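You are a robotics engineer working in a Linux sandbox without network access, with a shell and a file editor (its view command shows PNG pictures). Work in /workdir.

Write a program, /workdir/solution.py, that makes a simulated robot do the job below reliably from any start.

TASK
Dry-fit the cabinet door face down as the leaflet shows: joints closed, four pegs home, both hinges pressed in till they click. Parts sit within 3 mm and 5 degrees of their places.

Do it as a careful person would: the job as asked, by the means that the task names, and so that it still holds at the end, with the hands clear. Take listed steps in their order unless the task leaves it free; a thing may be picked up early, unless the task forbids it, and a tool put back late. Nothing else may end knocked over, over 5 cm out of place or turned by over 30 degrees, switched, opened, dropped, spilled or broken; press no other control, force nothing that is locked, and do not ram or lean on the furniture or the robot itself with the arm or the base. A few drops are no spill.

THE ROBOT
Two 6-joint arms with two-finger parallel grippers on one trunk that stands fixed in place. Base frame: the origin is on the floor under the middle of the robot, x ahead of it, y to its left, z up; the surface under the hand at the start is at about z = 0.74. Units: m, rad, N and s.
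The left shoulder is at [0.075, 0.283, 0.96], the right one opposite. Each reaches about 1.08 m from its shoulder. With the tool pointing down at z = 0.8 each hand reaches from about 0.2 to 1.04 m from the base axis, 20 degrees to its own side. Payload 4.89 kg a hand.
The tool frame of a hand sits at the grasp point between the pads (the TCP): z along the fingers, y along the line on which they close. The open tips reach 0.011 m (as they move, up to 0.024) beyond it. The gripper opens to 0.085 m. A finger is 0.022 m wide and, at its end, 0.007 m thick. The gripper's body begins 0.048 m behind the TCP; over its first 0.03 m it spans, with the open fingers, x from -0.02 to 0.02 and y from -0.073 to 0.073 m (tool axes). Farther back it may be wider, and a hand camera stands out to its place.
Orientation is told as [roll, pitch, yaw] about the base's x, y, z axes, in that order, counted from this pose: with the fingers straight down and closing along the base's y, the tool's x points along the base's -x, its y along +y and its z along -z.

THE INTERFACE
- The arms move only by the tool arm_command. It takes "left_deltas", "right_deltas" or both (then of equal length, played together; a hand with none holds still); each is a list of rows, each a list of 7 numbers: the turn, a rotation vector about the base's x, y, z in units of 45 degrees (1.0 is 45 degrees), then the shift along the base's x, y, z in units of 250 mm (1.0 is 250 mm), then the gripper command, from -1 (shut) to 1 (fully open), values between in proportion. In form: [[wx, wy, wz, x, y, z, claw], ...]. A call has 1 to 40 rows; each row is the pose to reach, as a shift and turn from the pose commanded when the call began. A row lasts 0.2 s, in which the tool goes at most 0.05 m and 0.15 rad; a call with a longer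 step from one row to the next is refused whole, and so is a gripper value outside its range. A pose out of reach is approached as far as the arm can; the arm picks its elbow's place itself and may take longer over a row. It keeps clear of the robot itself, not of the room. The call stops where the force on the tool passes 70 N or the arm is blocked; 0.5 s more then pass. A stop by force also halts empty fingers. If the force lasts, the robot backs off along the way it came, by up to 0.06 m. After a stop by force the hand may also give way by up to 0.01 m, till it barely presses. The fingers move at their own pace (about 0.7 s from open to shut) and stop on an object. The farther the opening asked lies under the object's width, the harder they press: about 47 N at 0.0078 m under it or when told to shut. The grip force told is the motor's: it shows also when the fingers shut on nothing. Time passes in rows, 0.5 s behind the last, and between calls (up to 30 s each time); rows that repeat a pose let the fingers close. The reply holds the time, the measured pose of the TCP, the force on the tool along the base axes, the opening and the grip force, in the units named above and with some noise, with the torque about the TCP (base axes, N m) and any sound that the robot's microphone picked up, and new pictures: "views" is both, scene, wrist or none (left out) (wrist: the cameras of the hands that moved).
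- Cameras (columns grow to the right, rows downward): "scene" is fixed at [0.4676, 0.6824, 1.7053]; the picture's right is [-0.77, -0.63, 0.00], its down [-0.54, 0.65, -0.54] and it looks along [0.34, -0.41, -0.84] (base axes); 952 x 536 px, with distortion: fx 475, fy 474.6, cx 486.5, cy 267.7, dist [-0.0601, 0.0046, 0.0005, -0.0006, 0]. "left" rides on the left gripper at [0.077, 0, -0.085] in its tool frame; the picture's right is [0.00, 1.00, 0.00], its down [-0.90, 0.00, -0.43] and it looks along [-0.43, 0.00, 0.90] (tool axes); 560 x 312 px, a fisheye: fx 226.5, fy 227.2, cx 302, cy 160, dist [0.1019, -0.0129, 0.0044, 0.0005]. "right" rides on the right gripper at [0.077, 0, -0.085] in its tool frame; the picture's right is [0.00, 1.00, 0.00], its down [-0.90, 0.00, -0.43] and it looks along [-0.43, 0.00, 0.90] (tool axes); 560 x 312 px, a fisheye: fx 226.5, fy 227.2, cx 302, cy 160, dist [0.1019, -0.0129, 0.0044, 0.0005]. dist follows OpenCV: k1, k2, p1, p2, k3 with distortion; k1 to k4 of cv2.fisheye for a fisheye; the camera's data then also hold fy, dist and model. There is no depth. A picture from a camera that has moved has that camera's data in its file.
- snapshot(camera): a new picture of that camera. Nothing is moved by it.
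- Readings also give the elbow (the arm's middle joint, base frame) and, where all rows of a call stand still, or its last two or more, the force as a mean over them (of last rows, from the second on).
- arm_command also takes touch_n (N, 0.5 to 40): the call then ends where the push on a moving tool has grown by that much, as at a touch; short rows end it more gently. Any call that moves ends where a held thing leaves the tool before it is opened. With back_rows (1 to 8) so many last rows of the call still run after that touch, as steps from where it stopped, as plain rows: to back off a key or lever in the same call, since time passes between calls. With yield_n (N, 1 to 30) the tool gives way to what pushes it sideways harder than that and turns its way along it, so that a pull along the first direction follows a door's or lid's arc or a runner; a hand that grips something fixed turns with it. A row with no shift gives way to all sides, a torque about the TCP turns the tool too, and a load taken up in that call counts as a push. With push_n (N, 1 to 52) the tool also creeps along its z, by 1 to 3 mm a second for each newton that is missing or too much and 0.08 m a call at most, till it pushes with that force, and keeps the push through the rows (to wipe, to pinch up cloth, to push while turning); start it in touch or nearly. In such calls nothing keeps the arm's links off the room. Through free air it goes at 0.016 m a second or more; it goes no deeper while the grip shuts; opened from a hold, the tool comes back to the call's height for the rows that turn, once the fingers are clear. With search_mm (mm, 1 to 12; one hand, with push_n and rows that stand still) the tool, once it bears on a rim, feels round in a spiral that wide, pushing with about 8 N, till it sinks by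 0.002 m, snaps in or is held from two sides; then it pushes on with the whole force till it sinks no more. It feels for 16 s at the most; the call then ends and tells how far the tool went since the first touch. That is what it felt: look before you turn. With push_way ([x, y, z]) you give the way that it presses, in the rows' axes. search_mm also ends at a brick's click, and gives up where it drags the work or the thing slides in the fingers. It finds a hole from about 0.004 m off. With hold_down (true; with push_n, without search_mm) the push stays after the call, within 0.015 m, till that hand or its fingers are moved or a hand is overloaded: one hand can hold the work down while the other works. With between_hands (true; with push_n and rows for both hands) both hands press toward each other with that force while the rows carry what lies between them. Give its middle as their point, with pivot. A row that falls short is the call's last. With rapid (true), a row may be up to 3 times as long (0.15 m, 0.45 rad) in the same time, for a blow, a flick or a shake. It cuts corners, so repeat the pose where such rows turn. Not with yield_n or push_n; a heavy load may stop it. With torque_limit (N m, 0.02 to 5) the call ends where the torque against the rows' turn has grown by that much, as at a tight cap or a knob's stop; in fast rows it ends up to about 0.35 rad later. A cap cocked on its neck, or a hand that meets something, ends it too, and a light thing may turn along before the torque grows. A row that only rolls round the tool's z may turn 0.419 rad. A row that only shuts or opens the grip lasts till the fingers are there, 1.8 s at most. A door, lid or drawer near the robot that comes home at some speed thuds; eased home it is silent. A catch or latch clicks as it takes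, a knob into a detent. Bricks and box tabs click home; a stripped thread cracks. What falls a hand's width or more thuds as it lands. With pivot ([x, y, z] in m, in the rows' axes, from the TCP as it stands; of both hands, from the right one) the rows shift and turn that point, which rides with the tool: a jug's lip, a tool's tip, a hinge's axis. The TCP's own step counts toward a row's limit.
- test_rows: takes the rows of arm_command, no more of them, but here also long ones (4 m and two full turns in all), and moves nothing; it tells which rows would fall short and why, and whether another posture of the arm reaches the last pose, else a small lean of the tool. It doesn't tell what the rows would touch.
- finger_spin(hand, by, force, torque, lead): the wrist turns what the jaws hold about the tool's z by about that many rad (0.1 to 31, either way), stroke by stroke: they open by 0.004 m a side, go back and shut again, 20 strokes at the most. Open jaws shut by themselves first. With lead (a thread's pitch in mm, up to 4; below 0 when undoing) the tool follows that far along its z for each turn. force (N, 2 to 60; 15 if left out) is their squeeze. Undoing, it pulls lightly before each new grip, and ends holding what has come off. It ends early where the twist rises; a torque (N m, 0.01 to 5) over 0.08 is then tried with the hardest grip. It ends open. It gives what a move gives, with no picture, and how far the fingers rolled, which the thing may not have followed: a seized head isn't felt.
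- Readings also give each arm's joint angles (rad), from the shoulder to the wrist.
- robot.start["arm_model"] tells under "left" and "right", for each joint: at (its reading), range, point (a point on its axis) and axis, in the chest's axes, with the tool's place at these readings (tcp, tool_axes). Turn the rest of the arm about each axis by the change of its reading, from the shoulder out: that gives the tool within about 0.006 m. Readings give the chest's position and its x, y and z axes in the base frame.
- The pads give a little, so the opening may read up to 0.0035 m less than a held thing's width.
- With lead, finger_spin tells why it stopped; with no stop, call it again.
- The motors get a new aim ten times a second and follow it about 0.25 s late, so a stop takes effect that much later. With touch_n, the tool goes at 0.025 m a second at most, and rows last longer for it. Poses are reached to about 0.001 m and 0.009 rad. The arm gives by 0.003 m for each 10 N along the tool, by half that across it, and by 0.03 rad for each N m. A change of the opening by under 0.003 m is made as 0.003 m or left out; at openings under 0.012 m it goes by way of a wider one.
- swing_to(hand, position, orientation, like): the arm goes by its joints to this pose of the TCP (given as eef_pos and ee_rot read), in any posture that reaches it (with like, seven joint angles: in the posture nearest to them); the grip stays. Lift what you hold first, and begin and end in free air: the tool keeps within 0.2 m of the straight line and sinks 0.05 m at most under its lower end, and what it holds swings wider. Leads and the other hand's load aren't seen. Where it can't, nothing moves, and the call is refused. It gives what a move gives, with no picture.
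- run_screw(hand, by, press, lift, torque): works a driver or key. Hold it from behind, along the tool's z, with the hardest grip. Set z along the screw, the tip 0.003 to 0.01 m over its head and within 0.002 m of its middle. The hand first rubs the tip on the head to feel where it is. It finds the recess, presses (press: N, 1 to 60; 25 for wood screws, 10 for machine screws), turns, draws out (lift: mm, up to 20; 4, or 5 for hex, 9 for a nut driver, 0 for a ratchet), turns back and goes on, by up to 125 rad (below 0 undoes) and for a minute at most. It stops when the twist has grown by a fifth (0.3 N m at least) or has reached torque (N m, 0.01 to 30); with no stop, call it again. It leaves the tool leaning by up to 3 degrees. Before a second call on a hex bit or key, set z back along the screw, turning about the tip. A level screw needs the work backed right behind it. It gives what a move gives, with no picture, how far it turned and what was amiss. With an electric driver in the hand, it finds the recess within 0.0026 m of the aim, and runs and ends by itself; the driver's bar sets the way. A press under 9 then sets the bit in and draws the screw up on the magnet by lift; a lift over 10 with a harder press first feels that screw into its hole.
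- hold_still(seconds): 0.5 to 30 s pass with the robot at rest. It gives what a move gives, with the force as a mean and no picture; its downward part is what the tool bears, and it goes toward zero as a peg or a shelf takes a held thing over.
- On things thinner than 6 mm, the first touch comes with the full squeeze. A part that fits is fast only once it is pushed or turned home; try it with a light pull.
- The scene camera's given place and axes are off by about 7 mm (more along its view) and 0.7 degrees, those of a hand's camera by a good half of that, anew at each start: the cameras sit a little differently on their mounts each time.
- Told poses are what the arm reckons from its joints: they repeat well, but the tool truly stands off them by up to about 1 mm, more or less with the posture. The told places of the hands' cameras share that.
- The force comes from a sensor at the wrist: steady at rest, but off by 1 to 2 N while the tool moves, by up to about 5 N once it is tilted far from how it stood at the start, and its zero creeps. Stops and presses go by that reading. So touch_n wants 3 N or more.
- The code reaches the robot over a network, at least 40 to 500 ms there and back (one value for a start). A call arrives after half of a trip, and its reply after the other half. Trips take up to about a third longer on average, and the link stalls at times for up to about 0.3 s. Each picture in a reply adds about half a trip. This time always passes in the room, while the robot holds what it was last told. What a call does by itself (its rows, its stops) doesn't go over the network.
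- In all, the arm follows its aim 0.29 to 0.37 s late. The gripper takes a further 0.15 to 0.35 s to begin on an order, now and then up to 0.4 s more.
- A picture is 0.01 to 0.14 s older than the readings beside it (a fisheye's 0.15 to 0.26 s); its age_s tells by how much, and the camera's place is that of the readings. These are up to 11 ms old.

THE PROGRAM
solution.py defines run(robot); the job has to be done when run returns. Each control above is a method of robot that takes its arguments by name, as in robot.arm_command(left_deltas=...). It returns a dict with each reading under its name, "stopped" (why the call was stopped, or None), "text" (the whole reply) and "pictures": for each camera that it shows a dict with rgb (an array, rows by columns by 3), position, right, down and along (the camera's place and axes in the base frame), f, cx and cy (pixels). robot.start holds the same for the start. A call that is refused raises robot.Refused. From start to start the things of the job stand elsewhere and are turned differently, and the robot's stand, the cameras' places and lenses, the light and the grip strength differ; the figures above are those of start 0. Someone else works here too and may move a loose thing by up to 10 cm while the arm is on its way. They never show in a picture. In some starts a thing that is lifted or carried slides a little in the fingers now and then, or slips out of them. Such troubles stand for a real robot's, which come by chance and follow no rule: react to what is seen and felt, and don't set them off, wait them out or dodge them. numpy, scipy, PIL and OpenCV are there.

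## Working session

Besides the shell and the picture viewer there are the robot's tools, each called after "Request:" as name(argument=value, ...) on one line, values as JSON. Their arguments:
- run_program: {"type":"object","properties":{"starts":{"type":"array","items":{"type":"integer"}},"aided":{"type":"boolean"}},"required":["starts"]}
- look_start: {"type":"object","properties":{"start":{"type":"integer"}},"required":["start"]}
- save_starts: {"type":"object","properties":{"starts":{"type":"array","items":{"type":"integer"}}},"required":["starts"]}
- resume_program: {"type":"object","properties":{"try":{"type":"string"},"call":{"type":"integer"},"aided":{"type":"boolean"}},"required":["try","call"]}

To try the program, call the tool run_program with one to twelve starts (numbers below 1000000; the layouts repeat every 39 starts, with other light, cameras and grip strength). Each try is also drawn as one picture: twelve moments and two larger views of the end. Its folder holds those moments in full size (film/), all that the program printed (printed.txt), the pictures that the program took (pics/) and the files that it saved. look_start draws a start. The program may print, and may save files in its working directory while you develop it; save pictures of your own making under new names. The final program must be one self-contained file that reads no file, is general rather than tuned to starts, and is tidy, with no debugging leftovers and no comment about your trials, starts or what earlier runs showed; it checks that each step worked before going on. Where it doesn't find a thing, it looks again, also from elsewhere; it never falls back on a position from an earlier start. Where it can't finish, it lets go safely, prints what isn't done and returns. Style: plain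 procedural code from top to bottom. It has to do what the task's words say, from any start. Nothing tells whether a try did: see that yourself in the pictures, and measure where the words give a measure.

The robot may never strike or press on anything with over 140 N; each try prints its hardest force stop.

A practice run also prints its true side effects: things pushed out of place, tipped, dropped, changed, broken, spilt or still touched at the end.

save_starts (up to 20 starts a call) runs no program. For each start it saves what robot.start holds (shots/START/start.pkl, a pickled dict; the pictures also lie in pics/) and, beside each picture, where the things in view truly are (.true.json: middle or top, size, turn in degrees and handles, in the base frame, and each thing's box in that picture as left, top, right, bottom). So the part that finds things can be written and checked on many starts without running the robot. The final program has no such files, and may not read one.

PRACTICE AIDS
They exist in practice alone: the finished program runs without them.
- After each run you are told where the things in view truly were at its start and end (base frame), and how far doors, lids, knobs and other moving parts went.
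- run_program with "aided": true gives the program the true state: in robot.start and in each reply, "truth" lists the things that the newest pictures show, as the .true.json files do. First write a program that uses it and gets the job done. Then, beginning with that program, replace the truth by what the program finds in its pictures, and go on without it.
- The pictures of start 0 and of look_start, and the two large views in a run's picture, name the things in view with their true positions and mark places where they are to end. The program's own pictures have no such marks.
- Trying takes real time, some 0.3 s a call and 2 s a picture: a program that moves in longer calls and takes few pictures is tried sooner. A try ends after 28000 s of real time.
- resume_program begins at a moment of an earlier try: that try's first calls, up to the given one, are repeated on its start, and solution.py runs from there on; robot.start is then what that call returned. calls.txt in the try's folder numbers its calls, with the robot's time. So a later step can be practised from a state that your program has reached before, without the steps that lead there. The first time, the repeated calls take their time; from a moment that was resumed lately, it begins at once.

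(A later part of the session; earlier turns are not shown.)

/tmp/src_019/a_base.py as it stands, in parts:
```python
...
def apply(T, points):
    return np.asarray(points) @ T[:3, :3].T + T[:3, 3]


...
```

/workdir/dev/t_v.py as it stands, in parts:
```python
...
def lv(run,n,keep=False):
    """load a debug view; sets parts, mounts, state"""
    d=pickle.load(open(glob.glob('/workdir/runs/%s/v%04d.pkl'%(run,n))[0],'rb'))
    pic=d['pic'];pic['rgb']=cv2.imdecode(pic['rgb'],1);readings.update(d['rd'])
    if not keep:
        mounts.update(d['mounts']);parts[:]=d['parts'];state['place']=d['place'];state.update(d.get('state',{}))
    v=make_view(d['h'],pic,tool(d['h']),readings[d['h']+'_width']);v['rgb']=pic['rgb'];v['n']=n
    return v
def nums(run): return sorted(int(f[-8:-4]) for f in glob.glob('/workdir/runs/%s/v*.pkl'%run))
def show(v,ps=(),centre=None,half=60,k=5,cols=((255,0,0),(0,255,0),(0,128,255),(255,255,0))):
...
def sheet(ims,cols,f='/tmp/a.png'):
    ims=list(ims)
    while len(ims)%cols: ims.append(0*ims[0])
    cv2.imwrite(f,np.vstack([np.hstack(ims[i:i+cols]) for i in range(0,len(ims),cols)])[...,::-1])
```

Request:
run_program(starts=[5000,5001,5002,5003,5004,5005,5006,5007,5008,5009,5010,5011])

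```text
start 5000: the program ran to its end; ended at 1314 s after 654 calls; force stops 0; side effects: none; picture: runs/021_start5000/film.png
truly, at the start (base frame, m): plain stile middle [0.855, -0.302, 0.758], turned 13.0 degrees; grooved rail middle [0.759, 0.005, 0.758], turned 12.0 degrees; grooved rail middle [0.735, -0.17, 0.758], turned 90.0 degrees; beadboard plank middle [0.69, 0.247, 0.755], turned -44.0 degrees; beadboard plank middle [0.94, 0.422, 0.755], turned 3.0 degrees; beadboard plank middle [0.73, 0.54, 0.755], turned 179.0 degrees; walnut peg middle [0.9, -0.07, 0.769], turned -90.0 degrees; walnut peg middle [0.9, -0.11, 0.769], turned -90.0 degrees; walnut peg middle [0.9, -0.15, 0.769], turned -90.0 degrees; walnut peg middle [0.9, -0.19, 0.769], turned -90.0 degrees; cup hinge middle [0.82, 0.262, 0.761], turned -91.0 degrees; cup hinge middle [0.899, 0.559, 0.761], turned 109.0 degrees; door parts board middle [0.775, 0.13, 0.751], turned -90.0 degrees; hinge stile middle [0.9, 0.13, 0.758], turned -90.0 degrees
truly, at the end (base frame, m): plain stile middle [0.697, 0.13, 0.758], turned 90.0 degrees; grooved rail middle [0.798, 0.005, 0.758], turned 90.0 degrees; grooved rail middle [0.798, 0.255, 0.758], turned -90.0 degrees; beadboard plank middle [0.749, 0.13, 0.761], turned -90.0 degrees; beadboard plank middle [0.849, 0.13, 0.761], turned 90.0 degrees; beadboard plank middle [0.799, 0.13, 0.761], turned 90.0 degrees; walnut peg middle [0.885, 0.256, 0.772], turned -75.0 degrees; walnut peg middle [0.886, 0.006, 0.772], turned -45.0 degrees; walnut peg middle [0.71, 0.254, 0.772], turned -45.0 degrees; walnut peg middle [0.711, 0.004, 0.772], turned -74.0 degrees; cup hinge middle [0.902, 0.061, 0.795], turned -89.0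 degrees; cup hinge middle [0.902, 0.201, 0.795], turned -90.0 degrees
Setback: a finger met something beside the plank
Setback: a part slipped out of the right hand
Setback: a part slipped out of the right hand

start 5001: the program ran to its end; ended at 1117 s after 568 calls; force stops 0; side effects: none; picture: runs/021_start5001/film.png
truly, at the start (base frame, m): plain stile middle [0.775, -0.255, 0.758], turned 0.0 degrees; grooved rail middle [0.772, -0.019, 0.758], turned -31.0 degrees; grooved rail middle [0.735, -0.17, 0.758], turned 90.0 degrees; beadboard plank middle [0.669, 0.284, 0.755], turned -131.0 degrees; beadboard plank middle [0.735, 0.43, 0.755], turned 0.0 degrees; beadboard plank middle [0.682, 0.548, 0.755], turned 18.0 degrees; walnut peg middle [0.9, -0.07, 0.769], turned -90.0 degrees; walnut peg middle [0.9, -0.11, 0.769], turned -90.0 degrees; walnut peg middle [0.9, -0.15, 0.769], turned -90.0 degrees; walnut peg middle [0.9, -0.19, 0.769], turned -90.0 degrees; cup hinge middle [0.825, 0.234, 0.761], turned 66.0 degrees; cup hinge middle [0.903, 0.535, 0.761], turned -98.0 degrees; door parts board middle [0.775, 0.13, 0.751], turned -90.0 degrees
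truly, at the end (base frame, m): plain stile middle [0.697, 0.129, 0.758], turned 90.0 degrees; grooved rail middle [0.799, 0.004, 0.758], turned 90.0 degrees; grooved rail middle [0.799, 0.253, 0.758], turned -90.0 degrees; beadboard plank middle [0.75, 0.129, 0.761], turned 90.0 degrees; beadboard plank middle [0.85, 0.129, 0.761], turned 90.0 degrees; beadboard plank middle [0.8, 0.129, 0.761], turned 90.0 degrees; walnut peg middle [0.887, 0.004, 0.772], turned -60.0 degrees; walnut peg middle [0.887, 0.254, 0.772], turned -86.0 degrees; walnut peg middle [0.71, 0.253, 0.772], turned -45.0 degrees; walnut peg middle [0.711, 0.003, 0.772], turned -76.0 degrees; cup hinge middle [0.903, 0.059, 0.795], turned -90.0 degrees; cup hinge middle [0.903, 0.199, 0.795], turned -90.0 degrees

start 5002: the program ran to its end; ended at 1587 s after 833 calls; force stops 0; side effects: none; picture: runs/021_start5002/film.png
truly, at the start (base frame, m): plain stile middle [0.838, -0.307, 0.758], turned -177.0 degrees; grooved rail middle [0.653, 0.055, 0.758], turned -29.0 degrees; grooved rail middle [0.735, -0.22, 0.758], turned 90.0 degrees; beadboard plank middle [0.735, 0.295, 0.755], turned 0.0 degrees; beadboard plank middle [0.735, 0.38, 0.755], turned 0.0 degrees; beadboard plank middle [0.735, 0.465, 0.755], turned 0.0 degrees; walnut peg middle [0.9, -0.12, 0.769], turned -90.0 degrees; walnut peg middle [0.9, -0.16, 0.769], turned -90.0 degrees; walnut peg middle [0.9, -0.2, 0.769], turned -90.0 degrees; walnut peg middle [0.9, -0.24, 0.769], turned -90.0 degrees; cup hinge middle [0.901, 0.32, 0.788], turned -90.0 degrees; cup hinge middle [0.774, 0.216, 0.761], turned -30.0 degrees; door parts board middle [0.775, 0.08, 0.751], turned -90.0 degrees
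truly, at the end (base frame, m): plain stile middle [0.698, 0.079, 0.758], turned 90.0 degrees; grooved rail middle [0.799, -0.046, 0.758], turned 90.0 degrees; grooved rail middle [0.799, 0.204, 0.758], turned -90.0 degrees; beadboard plank middle [0.85, 0.08, 0.761], turned 90.0 degrees; beadboard plank middle [0.8, 0.078, 0.761], turned 90.0 degrees; beadboard plank middle [0.75, 0.078, 0.761], turned 90.0 degrees; walnut peg middle [0.887, -0.046, 0.772], turned -59.0 degrees; walnut peg middle [0.886, 0.204, 0.772], turned 178.0 degrees; walnut peg middle [0.711, 0.203, 0.772], turned -44.0 degrees; walnut peg middle [0.711, -0.046, 0.772], turned 90.0 degrees; cup hinge middle [0.903, 0.009, 0.795], turned -90.0 degrees; cup hinge middle [0.903, 0.149, 0.795], turned -90.0 degrees; cabinet hinge middle [0.682, 0.892, 0.835], turned 179.0 degrees
Setback: the plank does not enter its joint
Setback: the hole for the peg is not to be found
Setback: a part slipped out of the left hand

start 5003: the program ran to its end; ended at 1300 s after 546 calls; force stops 0; side effects: none; picture: runs/021_start5003/film.png
truly, at the start (base frame, m): plain stile middle [0.775, -0.255, 0.758], turned 0.0 degrees; grooved rail middle [0.784, -0.021, 0.758], turned -13.0 degrees; grooved rail middle [0.735, -0.17, 0.758], turned 90.0 degrees; beadboard plank middle [0.711, 0.28, 0.755], turned 105.0 degrees; beadboard plank middle [0.735, 0.43, 0.755], turned 0.0 degrees; beadboard plank middle [0.715, 0.518, 0.755], turned -179.0 degrees; walnut peg middle [0.9, -0.07, 0.769], turned -90.0 degrees; walnut peg middle [0.9, -0.11, 0.769], turned -90.0 degrees; walnut peg middle [0.9, -0.15, 0.769], turned -90.0 degrees; walnut peg middle [0.9, -0.19, 0.769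], turned -90.0 degrees; cup hinge middle [0.932, 0.473, 0.758], turned 88.0 degrees; cup hinge middle [0.811, 0.29, 0.761], turned -133.0 degrees; door parts board middle [0.775, 0.13, 0.751], turned -90.0 degrees; hinge stile middle [0.9, 0.13, 0.758], turned -90.0 degrees
truly, at the end (base frame, m): plain stile middle [0.699, 0.13, 0.758], turned 90.0 degrees; grooved rail middle [0.799, 0.005, 0.758], turned 90.0 degrees; grooved rail middle [0.799, 0.255, 0.758], turned -90.0 degrees; beadboard plank middle [0.75, 0.13, 0.761], turned 90.0 degrees; beadboard plank middle [0.85, 0.13, 0.761], turned 90.0 degrees; beadboard plank middle [0.8, 0.13, 0.761], turned 90.0 degrees; walnut peg middle [0.887, 0.005, 0.772], turned -60.0 degrees; walnut peg middle [0.887, 0.255, 0.772], turned -88.0 degrees; walnut peg middle [0.712, 0.255, 0.772], turned -45.0 degrees; walnut peg middle [0.712, 0.004, 0.772], turned -75.0 degrees; cup hinge middle [0.903, 0.2, 0.795], turned -90.0 degrees; cup hinge middle [0.903, 0.06, 0.795], turned -90.0 degrees

start 5004: the program ran to its end; ended at 1720 s after 844 calls; force stops 0; side effects: none; picture: runs/021_start5004/film.png
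truly, at the start (base frame, m): plain stile middle [0.714, -0.266, 0.758], turned 35.0 degrees; grooved rail middle [0.687, 0.043, 0.758], turned -25.0 degrees; grooved rail middle [0.735, -0.12, 0.758], turned 90.0 degrees; beadboard plank middle [0.726, 0.299, 0.755], turned 80.0 degrees; beadboard plank middle [0.942, 0.441, 0.755], turned -176.0 degrees; beadboard plank middle [0.785, 0.547, 0.755], turned 168.0 degrees; walnut peg middle [0.9, -0.02, 0.769], turned -90.0 degrees; walnut peg middle [0.9, -0.06, 0.769], turned -90.0 degrees; walnut peg middle [0.9, -0.1, 0.769], turned -90.0 degrees; walnut peg middle [0.9, -0.14, 0.769], turned -90.0 degrees; cup hinge middle [0.648, 0.327, 0.761], turned 104.0 degrees; cup hinge middle [0.835, 0.289, 0.763], turned 93.0 degrees; door parts board middle [0.775, 0.18, 0.751], turned -90.0 degrees; hinge stile middle [0.9, 0.18, 0.758], turned -90.0 degrees
truly, at the end (base frame, m): plain stile middle [0.699, 0.18, 0.758], turned 90.0 degrees; grooved rail middle [0.799, 0.055, 0.758], turned 90.0 degrees; grooved rail middle [0.799, 0.305, 0.758], turned -90.0 degrees; beadboard plank middle [0.75, 0.18, 0.761], turned 90.0 degrees; beadboard plank middle [0.85, 0.18, 0.761], turned -90.0 degrees; beadboard plank middle [0.8, 0.18, 0.761], turned 90.0 degrees; walnut peg middle [0.887, 0.055, 0.772], turned -105.0 degrees; walnut peg middle [0.712, 0.055, 0.772], turned 103.0 degrees; walnut peg middle [0.887, 0.305, 0.772], turned -90.0 degrees; walnut peg middle [0.712, 0.305, 0.772], turned -61.0 degrees; cup hinge middle [0.903, 0.11, 0.795], turned -90.0 degrees; cup hinge middle [0.903, 0.25, 0.795], turned -90.0 degrees
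Setback: a finger met something beside the plank
Setback: a part slipped out of the left hand
Setback: a part slipped out of the left hand
Setback: a part slipped out of the left hand
Setback: a part slipped out of the left hand

start 5005: the program ran to its end; ended at 1385 s after 642 calls; force stops 0; side effects: none; picture: runs/021_start5005/film.png
truly, at the start (base frame, m): plain stile middle [0.825, -0.355, 0.758], turned 0.0 degrees; grooved rail middle [0.744, -0.219, 0.758], turned 65.0 degrees; grooved rail middle [0.727, -0.104, 0.758], turned 90.0 degrees; beadboard plank middle [0.767, 0.196, 0.755], turned 10.0 degrees; beadboard plank middle [0.785, 0.33, 0.755], turned 0.0 degrees; beadboard plank middle [0.814, 0.484, 0.754], turned 119.0 degrees; walnut peg middle [0.95, -0.17, 0.769], turned -90.0 degrees; walnut peg middle [0.95, -0.21, 0.769], turned -90.0 degrees; walnut peg middle [0.95, -0.25, 0.769], turned -90.0 degrees; walnut peg middle [0.95, -0.29, 0.769], turned -90.0 degrees; cup hinge middle [0.696, 0.04, 0.761], turned -151.0 degrees; cup hinge middle [0.948, 0.245, 0.761], turned 115.0 degrees; door parts board middle [0.825, 0.03, 0.751], turned -90.0 degrees
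truly, at the end (base frame, m): plain stile middle [0.748, 0.029, 0.758], turned 90.0 degrees; grooved rail middle [0.849, 0.154, 0.758], turned -90.0 degrees; grooved rail middle [0.849, -0.095, 0.758], turned 90.0 degrees; beadboard plank middle [0.8, 0.029, 0.761], turned 90.0 degrees; beadboard plank middle [0.9, 0.029, 0.761], turned 90.0 degrees; beadboard plank middle [0.85, 0.03, 0.761], turned 90.0 degrees; walnut peg middle [0.937, 0.155, 0.772], turned -60.0 degrees; walnut peg middle [0.761, 0.154, 0.772], turned -60.0 degrees; walnut peg middle [0.937, -0.095, 0.772], turned -77.0 degrees; walnut peg middle [0.762, -0.095, 0.772], turned -75.0 degrees; cup hinge middle [0.953, -0.04, 0.795], turned -90.0 degrees; cup hinge middle [0.953, 0.1, 0.795], turned -90.0 degrees
Setback: a finger met something beside the plank

start 5006: the program ran to its end; ended at 1073 s after 560 calls; force stops 0; side effects: none; picture: runs/021_start5006/film.png
truly, at the start (base frame, m): plain stile middle [0.887, -0.244, 0.758], turned -178.0 degrees; grooved rail middle [0.726, 0.039, 0.758], turned -98.0 degrees; grooved rail middle [0.735, -0.12, 0.758], turned 90.0 degrees; beadboard plank middle [0.743, 0.346, 0.755], turned 162.0 degrees; beadboard plank middle [0.735, 0.48, 0.755], turned 0.0 degrees; beadboard plank middle [0.719, 0.566, 0.755], turned -3.0 degrees; walnut peg middle [0.9, -0.02, 0.769], turned -90.0 degrees; walnut peg middle [0.9, -0.06, 0.769], turned -90.0 degrees; walnut peg middle [0.9, -0.1, 0.769], turned -90.0 degrees; walnut peg middle [0.9, -0.14, 0.769], turned -90.0 degrees; cup hinge middle [0.947, 0.49, 0.756], turned -125.0 degrees; cup hinge middle [0.905, 0.64, 0.756], turned 106.0 degrees; door parts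 board middle [0.775, 0.18, 0.751], turned -90.0 degrees; hinge stile middle [0.9, 0.18, 0.758], turned -90.0 degrees
truly, at the end (base frame, m): plain stile middle [0.699, 0.18, 0.758], turned 90.0 degrees; grooved rail middle [0.799, 0.055, 0.758], turned 90.0 degrees; grooved rail middle [0.799, 0.305, 0.758], turned -90.0 degrees; beadboard plank middle [0.75, 0.179, 0.761], turned 90.0 degrees; beadboard plank middle [0.85, 0.18, 0.761], turned 90.0 degrees; beadboard plank middle [0.8, 0.179, 0.761], turned -90.0 degrees; walnut peg middle [0.887, 0.055, 0.772], turned -105.0 degrees; walnut peg middle [0.887, 0.305, 0.772], turned -75.0 degrees; walnut peg middle [0.711, 0.305, 0.772], turned -45.0 degrees; walnut peg middle [0.711, 0.055, 0.772], turned -75.0 degrees; cup hinge middle [0.903, 0.25, 0.795], turned -90.0 degrees; cup hinge middle [0.903, 0.11, 0.795], turned -90.0 degrees
Setback: a part slipped out of the left hand

start 5007: the program ran to its end; ended at 1319 s after 560 calls; force stops 0; side effects: none; picture: runs/021_start5007/film.png
truly, at the start (base frame, m): plain stile middle [0.866, -0.213, 0.758], turned -179.0 degrees; grooved rail middle [0.689, -0.04, 0.758], turned 89.0 degrees; grooved rail middle [0.735, -0.12, 0.758], turned 90.0 degrees; beadboard plank middle [0.651, 0.317, 0.755], turned 64.0 degrees; beadboard plank middle [0.785, 0.359, 0.755], turned -91.0 degrees; beadboard plank middle [0.759, 0.597, 0.755], turned 178.0 degrees; walnut peg middle [0.9, -0.02, 0.769], turned -90.0 degrees; walnut peg middle [0.9, -0.06, 0.769], turned -90.0 degrees; walnut peg middle [0.9, -0.1, 0.769], turned -90.0 degrees; walnut peg middle [0.9, -0.14, 0.769], turned -90.0 degrees; cup hinge middle [0.89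, 0.461, 0.761], turned 115.0 degrees; cup hinge middle [0.909, 0.612, 0.757], turned -157.0 degrees; door parts board middle [0.775, 0.18, 0.751], turned -90.0 degrees
truly, at the end (base frame, m): plain stile middle [0.698, 0.179, 0.758], turned 90.0 degrees; grooved rail middle [0.798, 0.054, 0.758], turned 90.0 degrees; grooved rail middle [0.798, 0.304, 0.758], turned -90.0 degrees; beadboard plank middle [0.749, 0.179, 0.761], turned -90.0 degrees; beadboard plank middle [0.849, 0.179, 0.761], turned -90.0 degrees; beadboard plank middle [0.799, 0.18, 0.761], turned 90.0 degrees; walnut peg middle [0.886, 0.054, 0.772], turned -105.0 degrees; walnut peg middle [0.886, 0.304, 0.772], turned -75.0 degrees; walnut peg middle [0.711, 0.304, 0.772], turned -45.0 degrees; walnut peg middle [0.711, 0.054, 0.772], turned -75.0 degrees; cup hinge middle [0.902, 0.109, 0.795], turned -90.0 degrees; cup hinge middle [0.902, 0.249, 0.795], turned -90.0 degrees
Not done: the door is not back in its place

start 5008: the program ran to its end; ended at 1024 s after 554 calls; force stops 0; side effects: none; picture: runs/021_start5008/film.png
truly, at the start (base frame, m): plain stile middle [0.849, -0.258, 0.758], turned 0.0 degrees; grooved rail middle [0.681, -0.09, 0.758], turned -137.0 degrees; grooved rail middle [0.651, 0.134, 0.758], turned 173.0 degrees; beadboard plank middle [0.837, 0.394, 0.755], turned -1.0 degrees; beadboard plank middle [0.735, 0.48, 0.755], turned 0.0 degrees; beadboard plank middle [0.833, 0.608, 0.755], turned -32.0 degrees; walnut peg middle [0.9, -0.02, 0.769], turned -90.0 degrees; walnut peg middle [0.9, -0.06, 0.769], turned -90.0 degrees; walnut peg middle [0.9, -0.1, 0.769], turned -90.0 degrees; walnut peg middle [0.9,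 -0.14, 0.769], turned -90.0 degrees; cup hinge middle [0.883, 0.467, 0.761], turned -18.0 degrees; cup hinge middle [0.807, 0.311, 0.761], turned -163.0 degrees; door parts board middle [0.775, 0.18, 0.751], turned -90.0 degrees
truly, at the end (base frame, m): plain stile middle [0.698, 0.179, 0.758], turned 90.0 degrees; grooved rail middle [0.798, 0.305, 0.758], turned -90.0 degrees; grooved rail middle [0.799, 0.055, 0.758], turned 90.0 degrees; beadboard plank middle [0.849, 0.18, 0.761], turned 90.0 degrees; beadboard plank middle [0.799, 0.18, 0.761], turned 90.0 degrees; beadboard plank middle [0.749, 0.18, 0.761], turned -90.0 degrees; walnut peg middle [0.887, 0.055, 0.772], turned -105.0 degrees; walnut peg middle [0.886, 0.305, 0.772], turned -75.0 degrees; walnut peg middle [0.71, 0.304, 0.772], turned -45.0 degrees; walnut peg middle [0.711, 0.054, 0.772], turned -75.0 degrees; cup hinge middle [0.902, 0.25, 0.795], turned -90.0 degrees; cup hinge middle [0.903, 0.11, 0.795], turned -89.0 degrees
Setback: a part slipped out of the left hand

start 5009: the program ran to its end; ended at 1174 s after 561 calls; force stops 0; side effects: none; picture: runs/021_start5009/film.png
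truly, at the start (base frame, m): plain stile middle [0.882, -0.216, 0.758], turned 171.0 degrees; grooved rail middle [0.733, 0.027, 0.758], turned -5.0 degrees; grooved rail middle [0.735, -0.12, 0.758], turned 90.0 degrees; beadboard plank middle [0.703, 0.31, 0.755], turned -93.0 degrees; beadboard plank middle [0.735, 0.48, 0.755], turned 0.0 degrees; beadboard plank middle [0.759, 0.621, 0.755], turned -33.0 degrees; walnut peg middle [0.9, -0.02, 0.769], turned -90.0 degrees; walnut peg middle [0.9, -0.06, 0.769], turned -90.0 degrees; walnut peg middle [0.9, -0.1, 0.769], turned -90.0 degrees; walnut peg middle [0.9, -0.14, 0.769], turned -90.0 degrees; cup hinge middle [0.774, 0.384, 0.761], turned -34.0 degrees; cup hinge middle [0.884, 0.478, 0.761], turned -137.0 degrees; door parts board middle [0.775, 0.18, 0.751], turned -90.0 degrees
truly, at the end (base frame, m): plain stile middle [0.698, 0.18, 0.758], turned 90.0 degrees; grooved rail middle [0.799, 0.055, 0.758], turned 90.0 degrees; grooved rail middle [0.798, 0.305, 0.758], turned -90.0 degrees; beadboard plank middle [0.75, 0.181, 0.761], turned 90.0 degrees; beadboard plank middle [0.85, 0.181, 0.761], turned 90.0 degrees; beadboard plank middle [0.8, 0.18, 0.761], turned -90.0 degrees; walnut peg middle [0.887, 0.055, 0.772], turned -105.0 degrees; walnut peg middle [0.886, 0.305, 0.772], turned -75.0 degrees; walnut peg middle [0.711, 0.305, 0.772], turned -45.0 degrees; walnut peg middle [0.711, 0.055, 0.772], turned -75.0 degrees; cup hinge middle [0.902, 0.25, 0.795], turned -90.0 degrees; cup hinge middle [0.903, 0.11, 0.795], turned -90.0 degrees

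start 5010: the program ran to its end; ended at 2549 s after 1246 calls; force stops 0; side effects: none; picture: runs/021_start5010/film.png
truly, at the start (base frame, m): plain stile middle [0.741, -0.245, 0.758], turned 138.0 degrees; grooved rail middle [0.735, -0.085, 0.758], turned -90.0 degrees; grooved rail middle [0.719, 0.01, 0.758], turned -74.0 degrees; beadboard plank middle [0.766, 0.292, 0.755], turned 47.0 degrees; beadboard plank middle [0.735, 0.43, 0.755], turned 0.0 degrees; beadboard plank middle [0.735, 0.515, 0.755], turned 0.0 degrees; walnut peg middle [0.9, -0.07, 0.769], turned -90.0 degrees; walnut peg middle [0.9, -0.11, 0.769], turned -90.0 degrees; walnut peg middle [0.9, -0.15, 0.769], turned -90.0 degrees; walnut peg middle [0.9, -0.19, 0.769], turned -90.0 degrees; cup hinge middle [0.787, 0.127, 0.761], turned -142.0 degrees; cup hinge middle [0.907, 0.524, 0.761], turned 78.0 degrees; door parts board middle [0.775, 0.13, 0.751], turned -90.0 degrees; hinge stile middle [0.9, 0.13, 0.758], turned -90.0 degrees
truly, at the end (base frame, m): plain stile middle [0.698, 0.13, 0.758], turned 90.0 degrees; grooved rail middle [0.799, 0.255, 0.758], turned -90.0 degrees; grooved rail middle [0.799, 0.005, 0.758], turned 90.0 degrees; beadboard plank middle [0.75, 0.129, 0.761], turned -90.0 degrees; beadboard plank middle [0.85, 0.13, 0.761], turned -90.0 degrees; beadboard plank middle [0.8, 0.13, 0.761], turned -90.0 degrees; walnut peg middle [0.887, 0.005, 0.772], turned -90.0 degrees; walnut peg middle [0.711, 0.005, 0.772], turned -126.0 degrees; walnut peg middle [0.887, 0.255, 0.772], turned -122.0 degrees; walnut peg middle [0.711, 0.255, 0.772], turned -60.0 degrees; cup hinge middle [0.903, 0.2, 0.795], turned -90.0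 degrees; cup hinge middle [0.903, 0.06, 0.795], turned -90.0 degrees
Setback: a part slipped out of the left hand
Setback: the hole for the peg is not to be found
Setback: a peg is not where it was
Setback: a peg is not where it was
Setback: a peg is not where it was
Setback: the right hand does not hold the peg
Setback: a peg is not where it was
Setback: a peg is not where it was
Setback: a part slipped out of the right hand
Setback: a part slipped out of the left hand
Setback: a part slipped out of the left hand

start 5011: the program ran to its end; ended at 1552 s after 828 calls; force stops 0; side effects: none; picture: runs/021_start5011/film.png
truly, at the start (base frame, m): plain stile middle [0.775, -0.305, 0.758], turned 0.0 degrees; grooved rail middle [0.737, -0.049, 0.758], turned 126.0 degrees; grooved rail middle [0.735, -0.22, 0.758], turned 90.0 degrees; beadboard plank middle [0.649, 0.216, 0.755], turned -65.0 degrees; beadboard plank middle [0.771, 0.397, 0.755], turned -1.0 degrees; beadboard plank middle [0.714, 0.495, 0.755], turned -164.0 degrees; walnut peg middle [0.9, -0.12, 0.769], turned -90.0 degrees; walnut peg middle [0.9, -0.16, 0.769], turned -90.0 degrees; walnut peg middle [0.9, -0.2, 0.769], turned -90.0 degrees; walnut peg middle [0.9, -0.24, 0.769], turned -90.0 degrees; cup hinge middle [0.835, 0.286, 0.761], turned 90.0 degrees; cup hinge middle [0.814, 0.186, 0.761], turned -40.0 degrees; door parts board middle [0.775, 0.08, 0.751], turned -90.0 degrees; hinge stile middle [0.9, 0.08, 0.758], turned -90.0 degrees; cabinet door leaflet middle [1.062, 0.069, 0.873], turned -90.0 degrees
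truly, at the end (base frame, m): plain stile middle [0.697, 0.078, 0.758], turned 90.0 degrees; grooved rail middle [0.799, -0.046, 0.758], turned 90.0 degrees; grooved rail middle [0.798, 0.204, 0.758], turned -89.0 degrees; beadboard plank middle [0.748, 0.078, 0.761], turned -90.0 degrees; beadboard plank middle [0.849, 0.079, 0.761], turned 90.0 degrees; beadboard plank middle [0.798, 0.079, 0.761], turned -90.0 degrees; walnut peg middle [0.887, -0.046, 0.772], turned -49.0 degrees; walnut peg middle [0.887, 0.205, 0.772], turned -45.0 degrees; walnut peg middle [0.71, 0.203, 0.772], turned -45.0 degrees; walnut peg middle [0.71, -0.047, 0.772], turned 91.0 degrees; cup hinge middle [0.903, 0.01, 0.795], turned -90.0 degrees; cup hinge middle [0.903, 0.15, 0.795], turned -90.0 degrees; cabinet hinge middle [0.682, 0.892, 0.835], turned 179.0 degrees
Setback: the hole for the peg is not to be found
```

```bash
cd /workdir; ls runs/021_start5007 runs/021_start5007/film; ls runs/021_start5007/pics | wc -l; cat runs/021_start5007/printed.txt | cut -c1-300; tail -70 runs/021_start5007/calls.txt | cut -c1-160
```

```text
runs/021_start5007:
calls.txt
film
film.png
pics
printed.txt
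solution.py

runs/021_start5007/film:
00_0s.png
01_40s.png
02_84s.png
03_148s.png
04_222s.png
05_310s.png
06_431s.png
07_598s.png
08_820s.png
09_958s.png
10_1128s.png
11_1319s.png
250
Not done: the door is not back in its place
491 1154.1 s arm_command
492 1155.4 s arm_command
493 1159.0 s arm_command
494 1160.8 s arm_command
495 1162.4 s arm_command
496 1164.0 s arm_command
497 1165.8 s arm_command
498 1167.6 s arm_command
499 1169.2 s arm_command
500 1171.2 s arm_command
501 1172.8 s arm_command
502 1182.3 s arm_command
503 1182.8 s snapshot
504 1185.3 s arm_command
505 1185.7 s snapshot
506 1188.3 s arm_command
507 1191.1 s arm_command
508 1193.0 s arm_command
509 1194.7 s arm_command
510 1198.5 s arm_command
511 1203.5 s arm_command
512 1205.5 s arm_command
513 1207.1 s arm_command
514 1215.5 s arm_command
515 1216.1 s snapshot
516 1219.1 s arm_command
517 1219.7 s snapshot
518 1222.3 s arm_command
519 1222.7 s snapshot
520 1225.5 s arm_command
521 1228.2 s arm_command
522 1230.7 s arm_command
523 1232.3 s arm_command
524 1237.3 s arm_command
525 1239.2 s arm_command
526 1244.0 s arm_command
527 1245.9 s arm_command
528 1247.8 s arm_command
529 1253.4 s arm_command
530 1254.0 s snapshot
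531 1256.4 s arm_command
532 1256.9 s snapshot
533 1262.5 s arm_command
534 1263.1 s snapshot
535 1266.1 s arm_command
536 1266.7 s snapshot
537 1269.2 s arm_command
538 1269.7 s snapshot
539 1271.8 s arm_command
540 1274.6 s arm_command
541 1276.8 s arm_command
542 1278.5 s arm_command
543 1284.4 s arm_command
544 1284.9 s snapshot
545 1288.8 s arm_command
546 1292.4 s arm_command
547 1294.1 s arm_command
548 1295.8 s arm_command
549 1297.4 s arm_command
550 1299.1 s arm_command
551 1300.6 s arm_command
552 1302.5 s arm_command
553 1304.2 s arm_command
554 1306.9 s arm_command
555 1307.4 s snapshot
556 1310.0 s arm_command
557 1310.6 s snapshot
558 1313.4 s arm_command
559 1313.8 s snapshot
560 1318.7 s arm_command
```

View /workdir/runs/021_start5007/film.png

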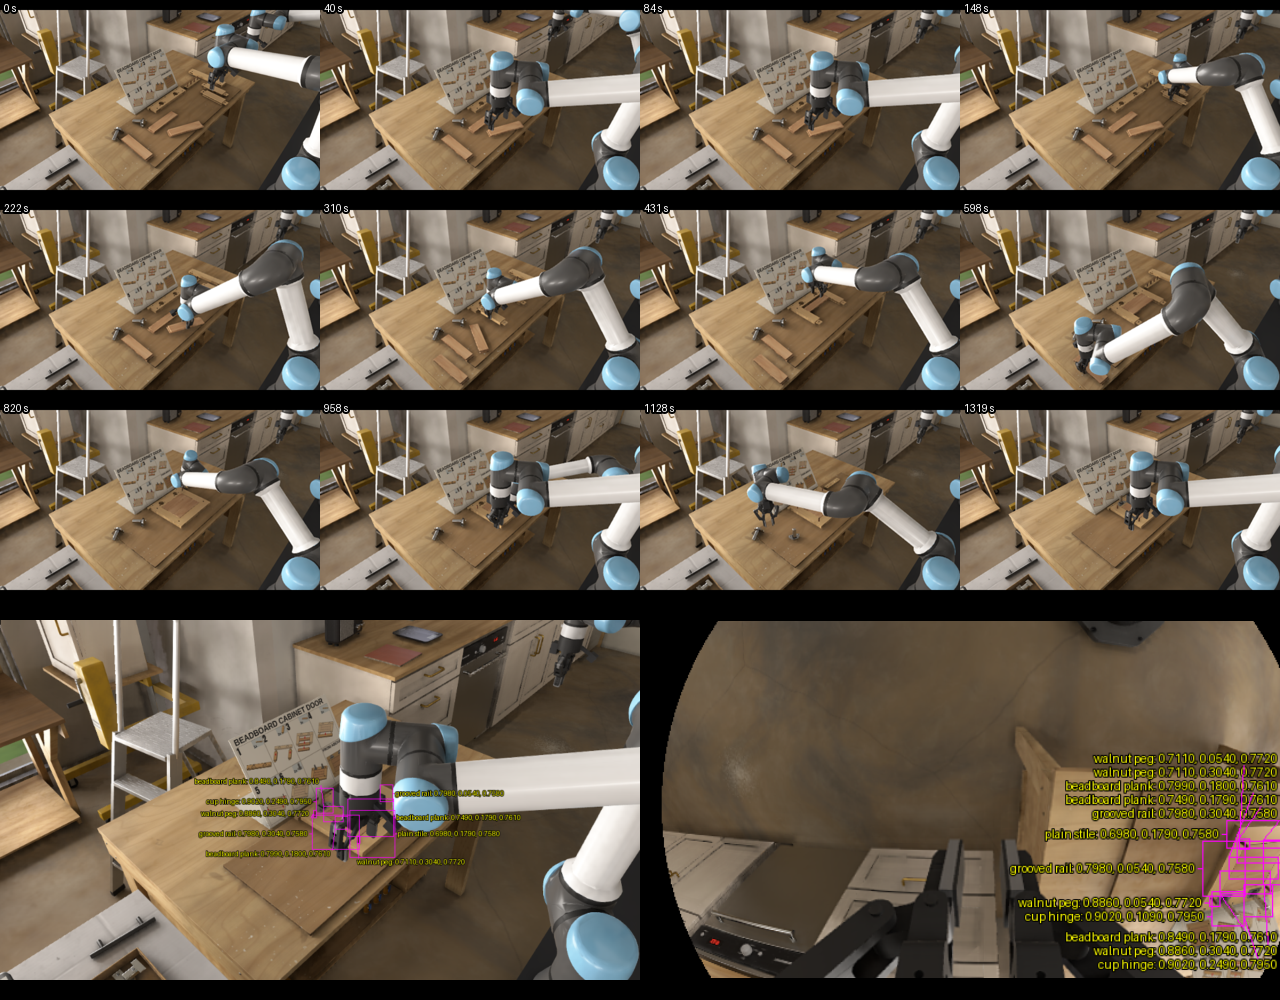

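View /workdir/runs/021_start5010/film.png

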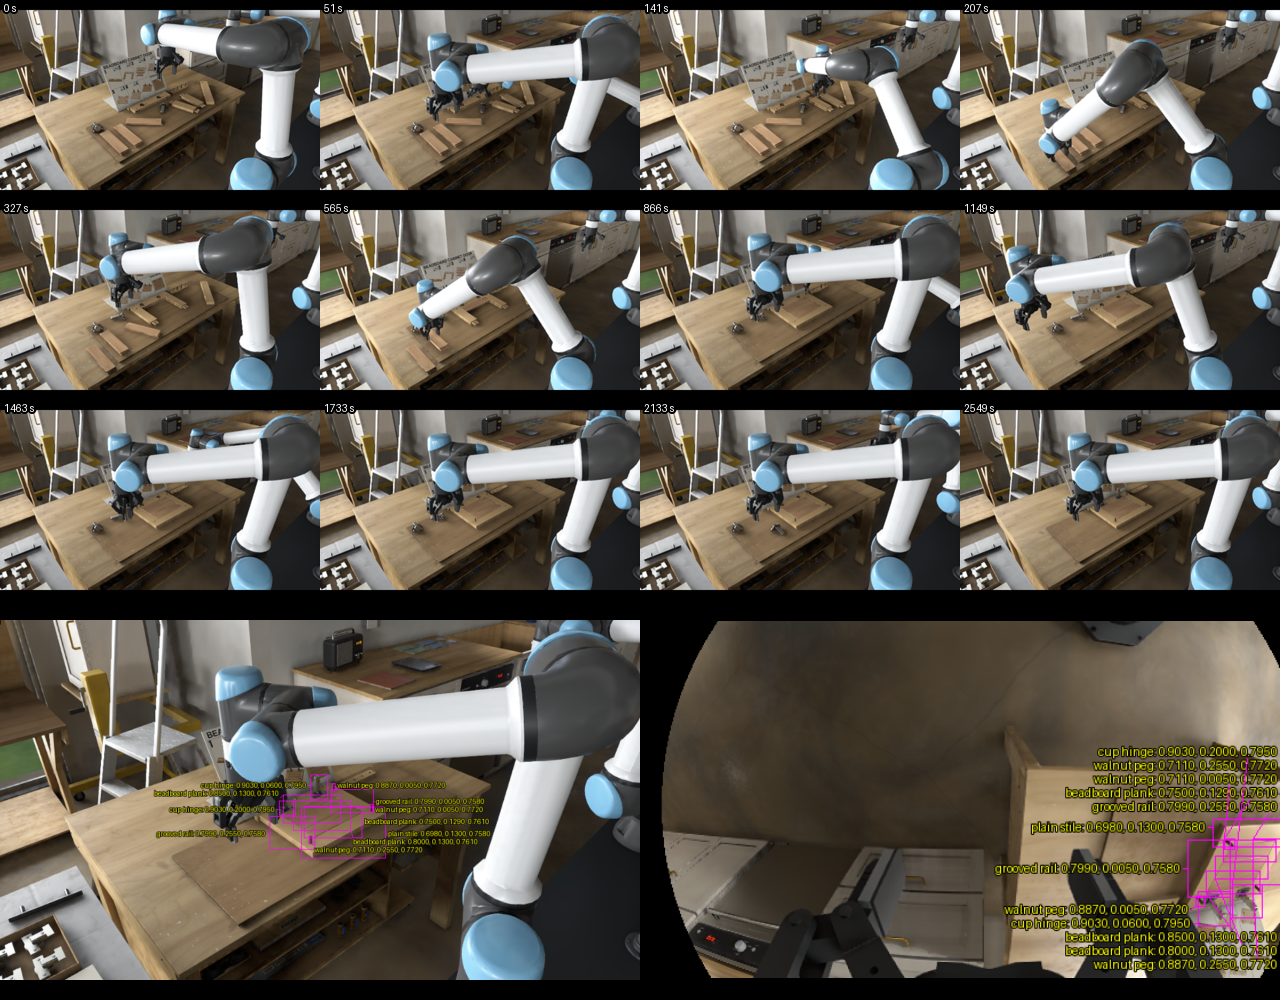

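```bash
cd /workdir; cat dev/t_v.py; ls runs/020_start202/pics | sed -n 150,175p | tr '\n' ' '; echo; cat runs/021_start5010/pics/$(ls runs/021_start5010/pics | grep json | sed -n 100p); echo; sed -n '/\[436 835s\]/,/\[463 870s\]/p' runs/020_start202/trace.txt | cut -c1-175
```

```text
import sys,glob,pickle,os
import numpy as np,cv2
for f in sorted(glob.glob('/workdir/src/[a-z]_*.py')): exec(compile(open(f).read(),f,'exec'))
np.set_printoptions(precision=4,suppress=True,linewidth=200)
def log(*a): print(*a)
def describe(part):
    if "pose" not in part: return part["kind"]
    T = part["pose"]; return "%s %s yaw %.1f lean %.1f" % (part["kind"], T[:3, 3], yaw_of(T) / DEG, lean_of(T) / DEG)
def offset_mm(a, b):
    return "%s %.2fdeg" % (((b[:3, 3] - a[:3, 3]) * 1000).round(1), turn_vector(b[:3, :3] @ a[:3, :3].T)[2] / DEG)
def lv(run,n,keep=False):
    """load a debug view; sets parts, mounts, state"""
    d=pickle.load(open(glob.glob('/workdir/runs/%s/v%04d.pkl'%(run,n))[0],'rb'))
    pic=d['pic'];pic['rgb']=cv2.imdecode(pic['rgb'],1);readings.update(d['rd'])
    if not keep:
        mounts.update(d['mounts']);parts[:]=d['parts'];state['place']=d['place'];state.update(d.get('state',{}))
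    v=make_view(d['h'],pic,tool(d['h']),readings[d['h']+'_width']);v['rgb']=pic['rgb'];v['n']=n
    return v
def nums(run): return sorted(int(f[-8:-4]) for f in glob.glob('/workdir/runs/%s/v*.pkl'%run))
def show(v,ps=(),centre=None,half=60,k=5,cols=((255,0,0),(0,255,0),(0,128,255),(255,255,0))):
    im=v['rgb']
    if centre is None: x0=y0=0;k=k if k!=5 else 2;crop=im
    else:
        c=project(v,np.array(centre)[None])[0];x0=int(np.clip(c[0]-half,0,im.shape[1]-2*half));y0=int(np.clip(c[1]-half,0,im.shape[0]-2*half));crop=im[y0:y0+2*half,x0:x0+2*half]
    out=cv2.resize(crop,None,fx=k,fy=k,interpolation=cv2.INTER_CUBIC)
    for i,p in enumerate(ps):
        q=outline(p,v)[0]
        if len(q):
            for u in project(v,q): cv2.circle(out,(int((u[0]-x0+.5)*k),int((u[1]-y0+.5)*k)),1,cols[i%len(cols)],-1)
    cv2.putText(out,str(v['n']),(4,14),0,.5,(255,255,0),1)
    return out
def sheet(ims,cols,f='/tmp/a.png'):
    ims=list(ims)
    while len(ims)%cols: ims.append(0*ims[0])
    cv2.imwrite(f,np.vstack([np.hstack(ims[i:i+cols]) for i in range(0,len(ims),cols)])[...,::-1])
332_right.png 334_right.json 334_right.png 346_left.json 346_left.png 348_left.json 348_left.png 365_left.json 365_left.png 367_left.json 367_left.png 369_left.json 369_left.png 371_left.json 371_left.png 373_left.json 373_left.png 375_left.json 375_left.png 378_right.json 378_right.png 380_right.json 380_right.png 383_right.json 383_right.png 385_right.json 
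{"position": [0.5983, 0.6901, 0.8241], "right": [0.499, 0.8666, 0.0027], "down": [0.19, -0.1124, 0.9754], "along": [0.8455, -0.4862, -0.2207], "f": 226.5, "cx": 302.0, "cy": 160.0, "fy": 227.2, "dist": [0.1019, -0.0129, 0.0044, 0.0005], "model": "fisheye", "age_s": 0.178}
## [436 835s] confirm peg 0.82 peg [ 0.9003 -0.1914  0.769 ] yaw 14.8 lean 0.0 moved [-0.5 -0.9 -0. ] -0.13deg
437 836.4 r n=3  e=[ 0.7 -0.7  0.6] p=[0.8937, -0.1941, 0.8282] r=[-0.003, -0.169, 0.255] F=[-0.1, -0.1, 0.5] w=0.0208  
438 838.5 r n=7 {'touch_n': 7} e=[ 0.5 -0.8  0.5] p=[0.8982, -0.1929, 0.8005] r=[-0.003, -0.169, 0.255] F=[0.2, 0.0, 1.1] w=0.0208  
439 839.9 r n=2  e=[ 0.5 -0.8  0.4] p=[0.8982, -0.1929, 0.8004] r=[0.004, -0.176, 0.253] F=[0.3, 0.3, 0.6] w=0.0077  
440 841.2 r n=3  e=[ 0.8 -1.1  0.4] p=[0.8985, -0.1932, 0.8304] r=[0.004, -0.176, 0.253] F=[-0.1, -0.2, -0.5] w=0.0077  
441 844.0 r n=10  e=[ 0.5 -0.3  1. ] p=[0.7101, 0.0022, 0.8394] r=[-0.003, -0.176, 0.516] F=[0.1, -0.2, -0.1] w=0.0077  
## [442 844s] in hand peg 0.83 10 [-1.1  0.2  0.2]
443 845.6 r n=4 {'touch_n': 6} e=[ 0.3 -0.2  0.4] p=[0.7089, 0.0018, 0.8238] r=[-0.003, -0.176, 0.516] F=[-0.1, -0.1, 0.3] w=0.0077  
## [443 846s] line up [-0.3  0.3 -0.4] [0. 0. 8.]
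444 846.4 r n=1 {'touch_n': 5} e=[ 0.6 -0.5  0.8] p=[0.709, 0.0017, 0.8239] r=[-0.004, -0.176, 0.525] F=[0.0, -0.2, 0.5] w=0.0077  
## [444 846s] line up [-0.5  0.4 -0.5] [ 0.  0. -0.]
445 847.3 r n=1 {'touch_n': 5} e=[ 0.7 -0.9  0.3] p=[0.7088, 0.0016, 0.8231] r=[-0.004, -0.176, 0.525] F=[0.2, -0.2, 0.4] w=0.0077  
## [445 847s] line up [-0.3  0.5  0.3] [ 0.  0. -0.]
446 848.2 r n=1 {'touch_n': 5} e=[-0.  -0.8  0. ] p=[0.7079, 0.0021, 0.823] r=[-0.004, -0.176, 0.525] F=[0.2, -0.2, 0.3] w=0.0077  
447 850.9 r n=18 {'touch_n': 5} e=[0. 0. 0.] p=[0.7076, 0.002, 0.8189] r=[-0.004, -0.174, 0.525] F=[0.2, -0.1, 1.1] w=0.0077 stopped in row 11 (right hand): the force on the t
## [447 851s] entered peg 0 0 0.5 F [ 0.2 -0.1  1.1]
448 852.1 r n=3  e=[0.1 0.1 4.4] p=[0.7077, 0.0021, 0.8189] r=[-0.004, -0.176, 0.525] F=[-1.4, -0.9, 8.3] w=0.0077  
## [448 852s] press [0.7077 0.0021 0.8189] F [-1.4 -0.9  8.3] 
449 853.2 r n=2  e=[0.4 0.4 6.4] p=[0.7079, 0.0023, 0.8189] r=[-0.004, -0.178, 0.525] F=[-1.8, -0.8, 11.9] w=0.0077  
## [449 853s] press [0.7079 0.0023 0.8189] F [-1.8 -0.8 11.9] 
450 854.7 r n=4  e=[0.4 0.  0. ] p=[0.7083, 0.0023, 0.8274] r=[-0.004, -0.176, 0.525] F=[0.2, 0.0, -0.6] w=0.0077  
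## [451 855s] in hand peg 0.73 14 [ 5.8 -0.5 -1. ]
452 855.9 r n=2 {'touch_n': 6} e=[ 0.6 -0.1  0. ] p=[0.7143, 0.005, 0.8234] r=[0.009, -0.176, 0.524] F=[-0.2, -0.1, -0.1] w=0.0077  
## [452 856s] line up [-0.4  0.1 -0. ] [-8. -0. -0.]
453 856.8 r n=1 {'touch_n': 5} e=[ 0.9 -0.2  0. ] p=[0.7144, 0.0049, 0.8234] r=[-0.003, -0.175, 0.526] F=[-0.2, -0.2, 0.2] w=0.0077  
## [453 857s] line up [-0.7  0.3 -0. ] [ 0.  0. -0.]
454 857.7 r n=1 {'touch_n': 5} e=[0.2 0.2 0. ] p=[0.7132, 0.0055, 0.8234] r=[-0.003, -0.175, 0.526] F=[-0.1, -0.3, -0.2] w=0.0077  
## [454 858s] line up [ 0.5 -0.3 -0. ] [ 0.  0. -0.]
455 858.5 r n=1 {'touch_n': 5} e=[ 0.8 -0.1 -0.2] p=[0.7141, 0.005, 0.8232] r=[-0.003, -0.175, 0.526] F=[-0.3, 0.0, 0.0] w=0.0077  
456 861.3 r n=18 {'touch_n': 5} e=[0. 0. 0.] p=[0.7143, 0.0051, 0.8191] r=[-0.003, -0.175, 0.526] F=[-0.4, 0.2, 0.5] w=0.0077 stopped in row 11 (right hand): the force on the 
## [456 861s] entered peg 0 0 0.3 F [-0.4  0.2  0.5]
457 862.6 r n=3  e=[ 0.  -0.   4.8] p=[0.7143, 0.0051, 0.8191] r=[-0.003, -0.176, 0.526] F=[-2.7, -0.9, 10.1] w=0.0077  
## [457 863s] press [0.7143 0.0051 0.8191] F [-2.7 -0.9 10.1] 
458 864.0 r n=4  e=[-0.2 -0.1 -0.1] p=[0.7141, 0.005, 0.8273] r=[-0.003, -0.175, 0.526] F=[0.1, 0.1, -0.3] w=0.0077  
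459 865.1 r n=2 {'touch_n': 6} e=[-1.  -0.2  0. ] p=[0.7139, 0.0049, 0.8234] r=[-0.003, -0.175, 0.526] F=[-0.2, -0.2, 0.2] w=0.0077  
## [459 865s] line up [ 1.   0.3 -0. ] [ 0.  0. -0.]
460 866.0 r n=1 {'touch_n': 5} e=[-0.   0.1  0.4] p=[0.7156, 0.0054, 0.8238] r=[-0.003, -0.175, 0.526] F=[0.0, 0.1, 0.3] w=0.0077  
## [460 866s] line up [-0.7 -0.2 -0.4] [ 0.  0. -0.]
461 866.8 r n=1 {'touch_n': 5} e=[-0.7  0.6 -0.5] p=[0.7144, 0.0058, 0.8226] r=[-0.003, -0.175, 0.526] F=[0.0, -0.5, 0.2] w=0.0077  
## [461 867s] line up [ 0.5 -0.6  0.8] [ 0.  0. -0.]
462 867.7 r n=1 {'touch_n': 5} e=[-0.4 -0.5 -0.1] p=[0.715, 0.0042, 0.8236] r=[-0.003, -0.175, 0.526] F=[0.0, 0.2, 0.1] w=0.0077  
463 870.5 r n=18 {'touch_n': 5} e=[0. 0. 0.] p=[0.715, 0.0046, 0.819] r=[-0.003, -0.175, 0.526] F=[0.0, 0.2, 0.5] w=0.0077 stopped in row 11 (right hand): the force on the too
## [463 870s] entered peg 1 0 0.4 F [0.  0.2 0.5]
```

```bash
cd /workdir; cat > /tmp/p.py <<'E'
exec(open('/workdir/dev/t_v.py').read())
ims=[]
for run,ns in (('020_start202',(436,442,451)),('020_start198',(415,421,430))):
    al=nums(run)
    print([n for n in al if ns[0]-8<n<ns[-1]+110])
    for n in ns:
        n=min(al,key=lambda m:abs(m-n))
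        v=lv(run,n)
        c=apply(v['tool'],[0,0,0.03 if n>ns[0] else 0.11])
        ims.append(show(v,centre=c,half=50,k=4))
sheet(ims,3)
E
python3 /tmp/p.py
```

```text
[430, 432, 434, 436, 442, 451, 530, 536, 538, 540, 542, 544, 546, 549, 551, 553, 555, 557, 559]
[409, 411, 413, 415, 421, 430, 516, 521, 523, 525, 527, 529, 531, 534, 536, 538]
```

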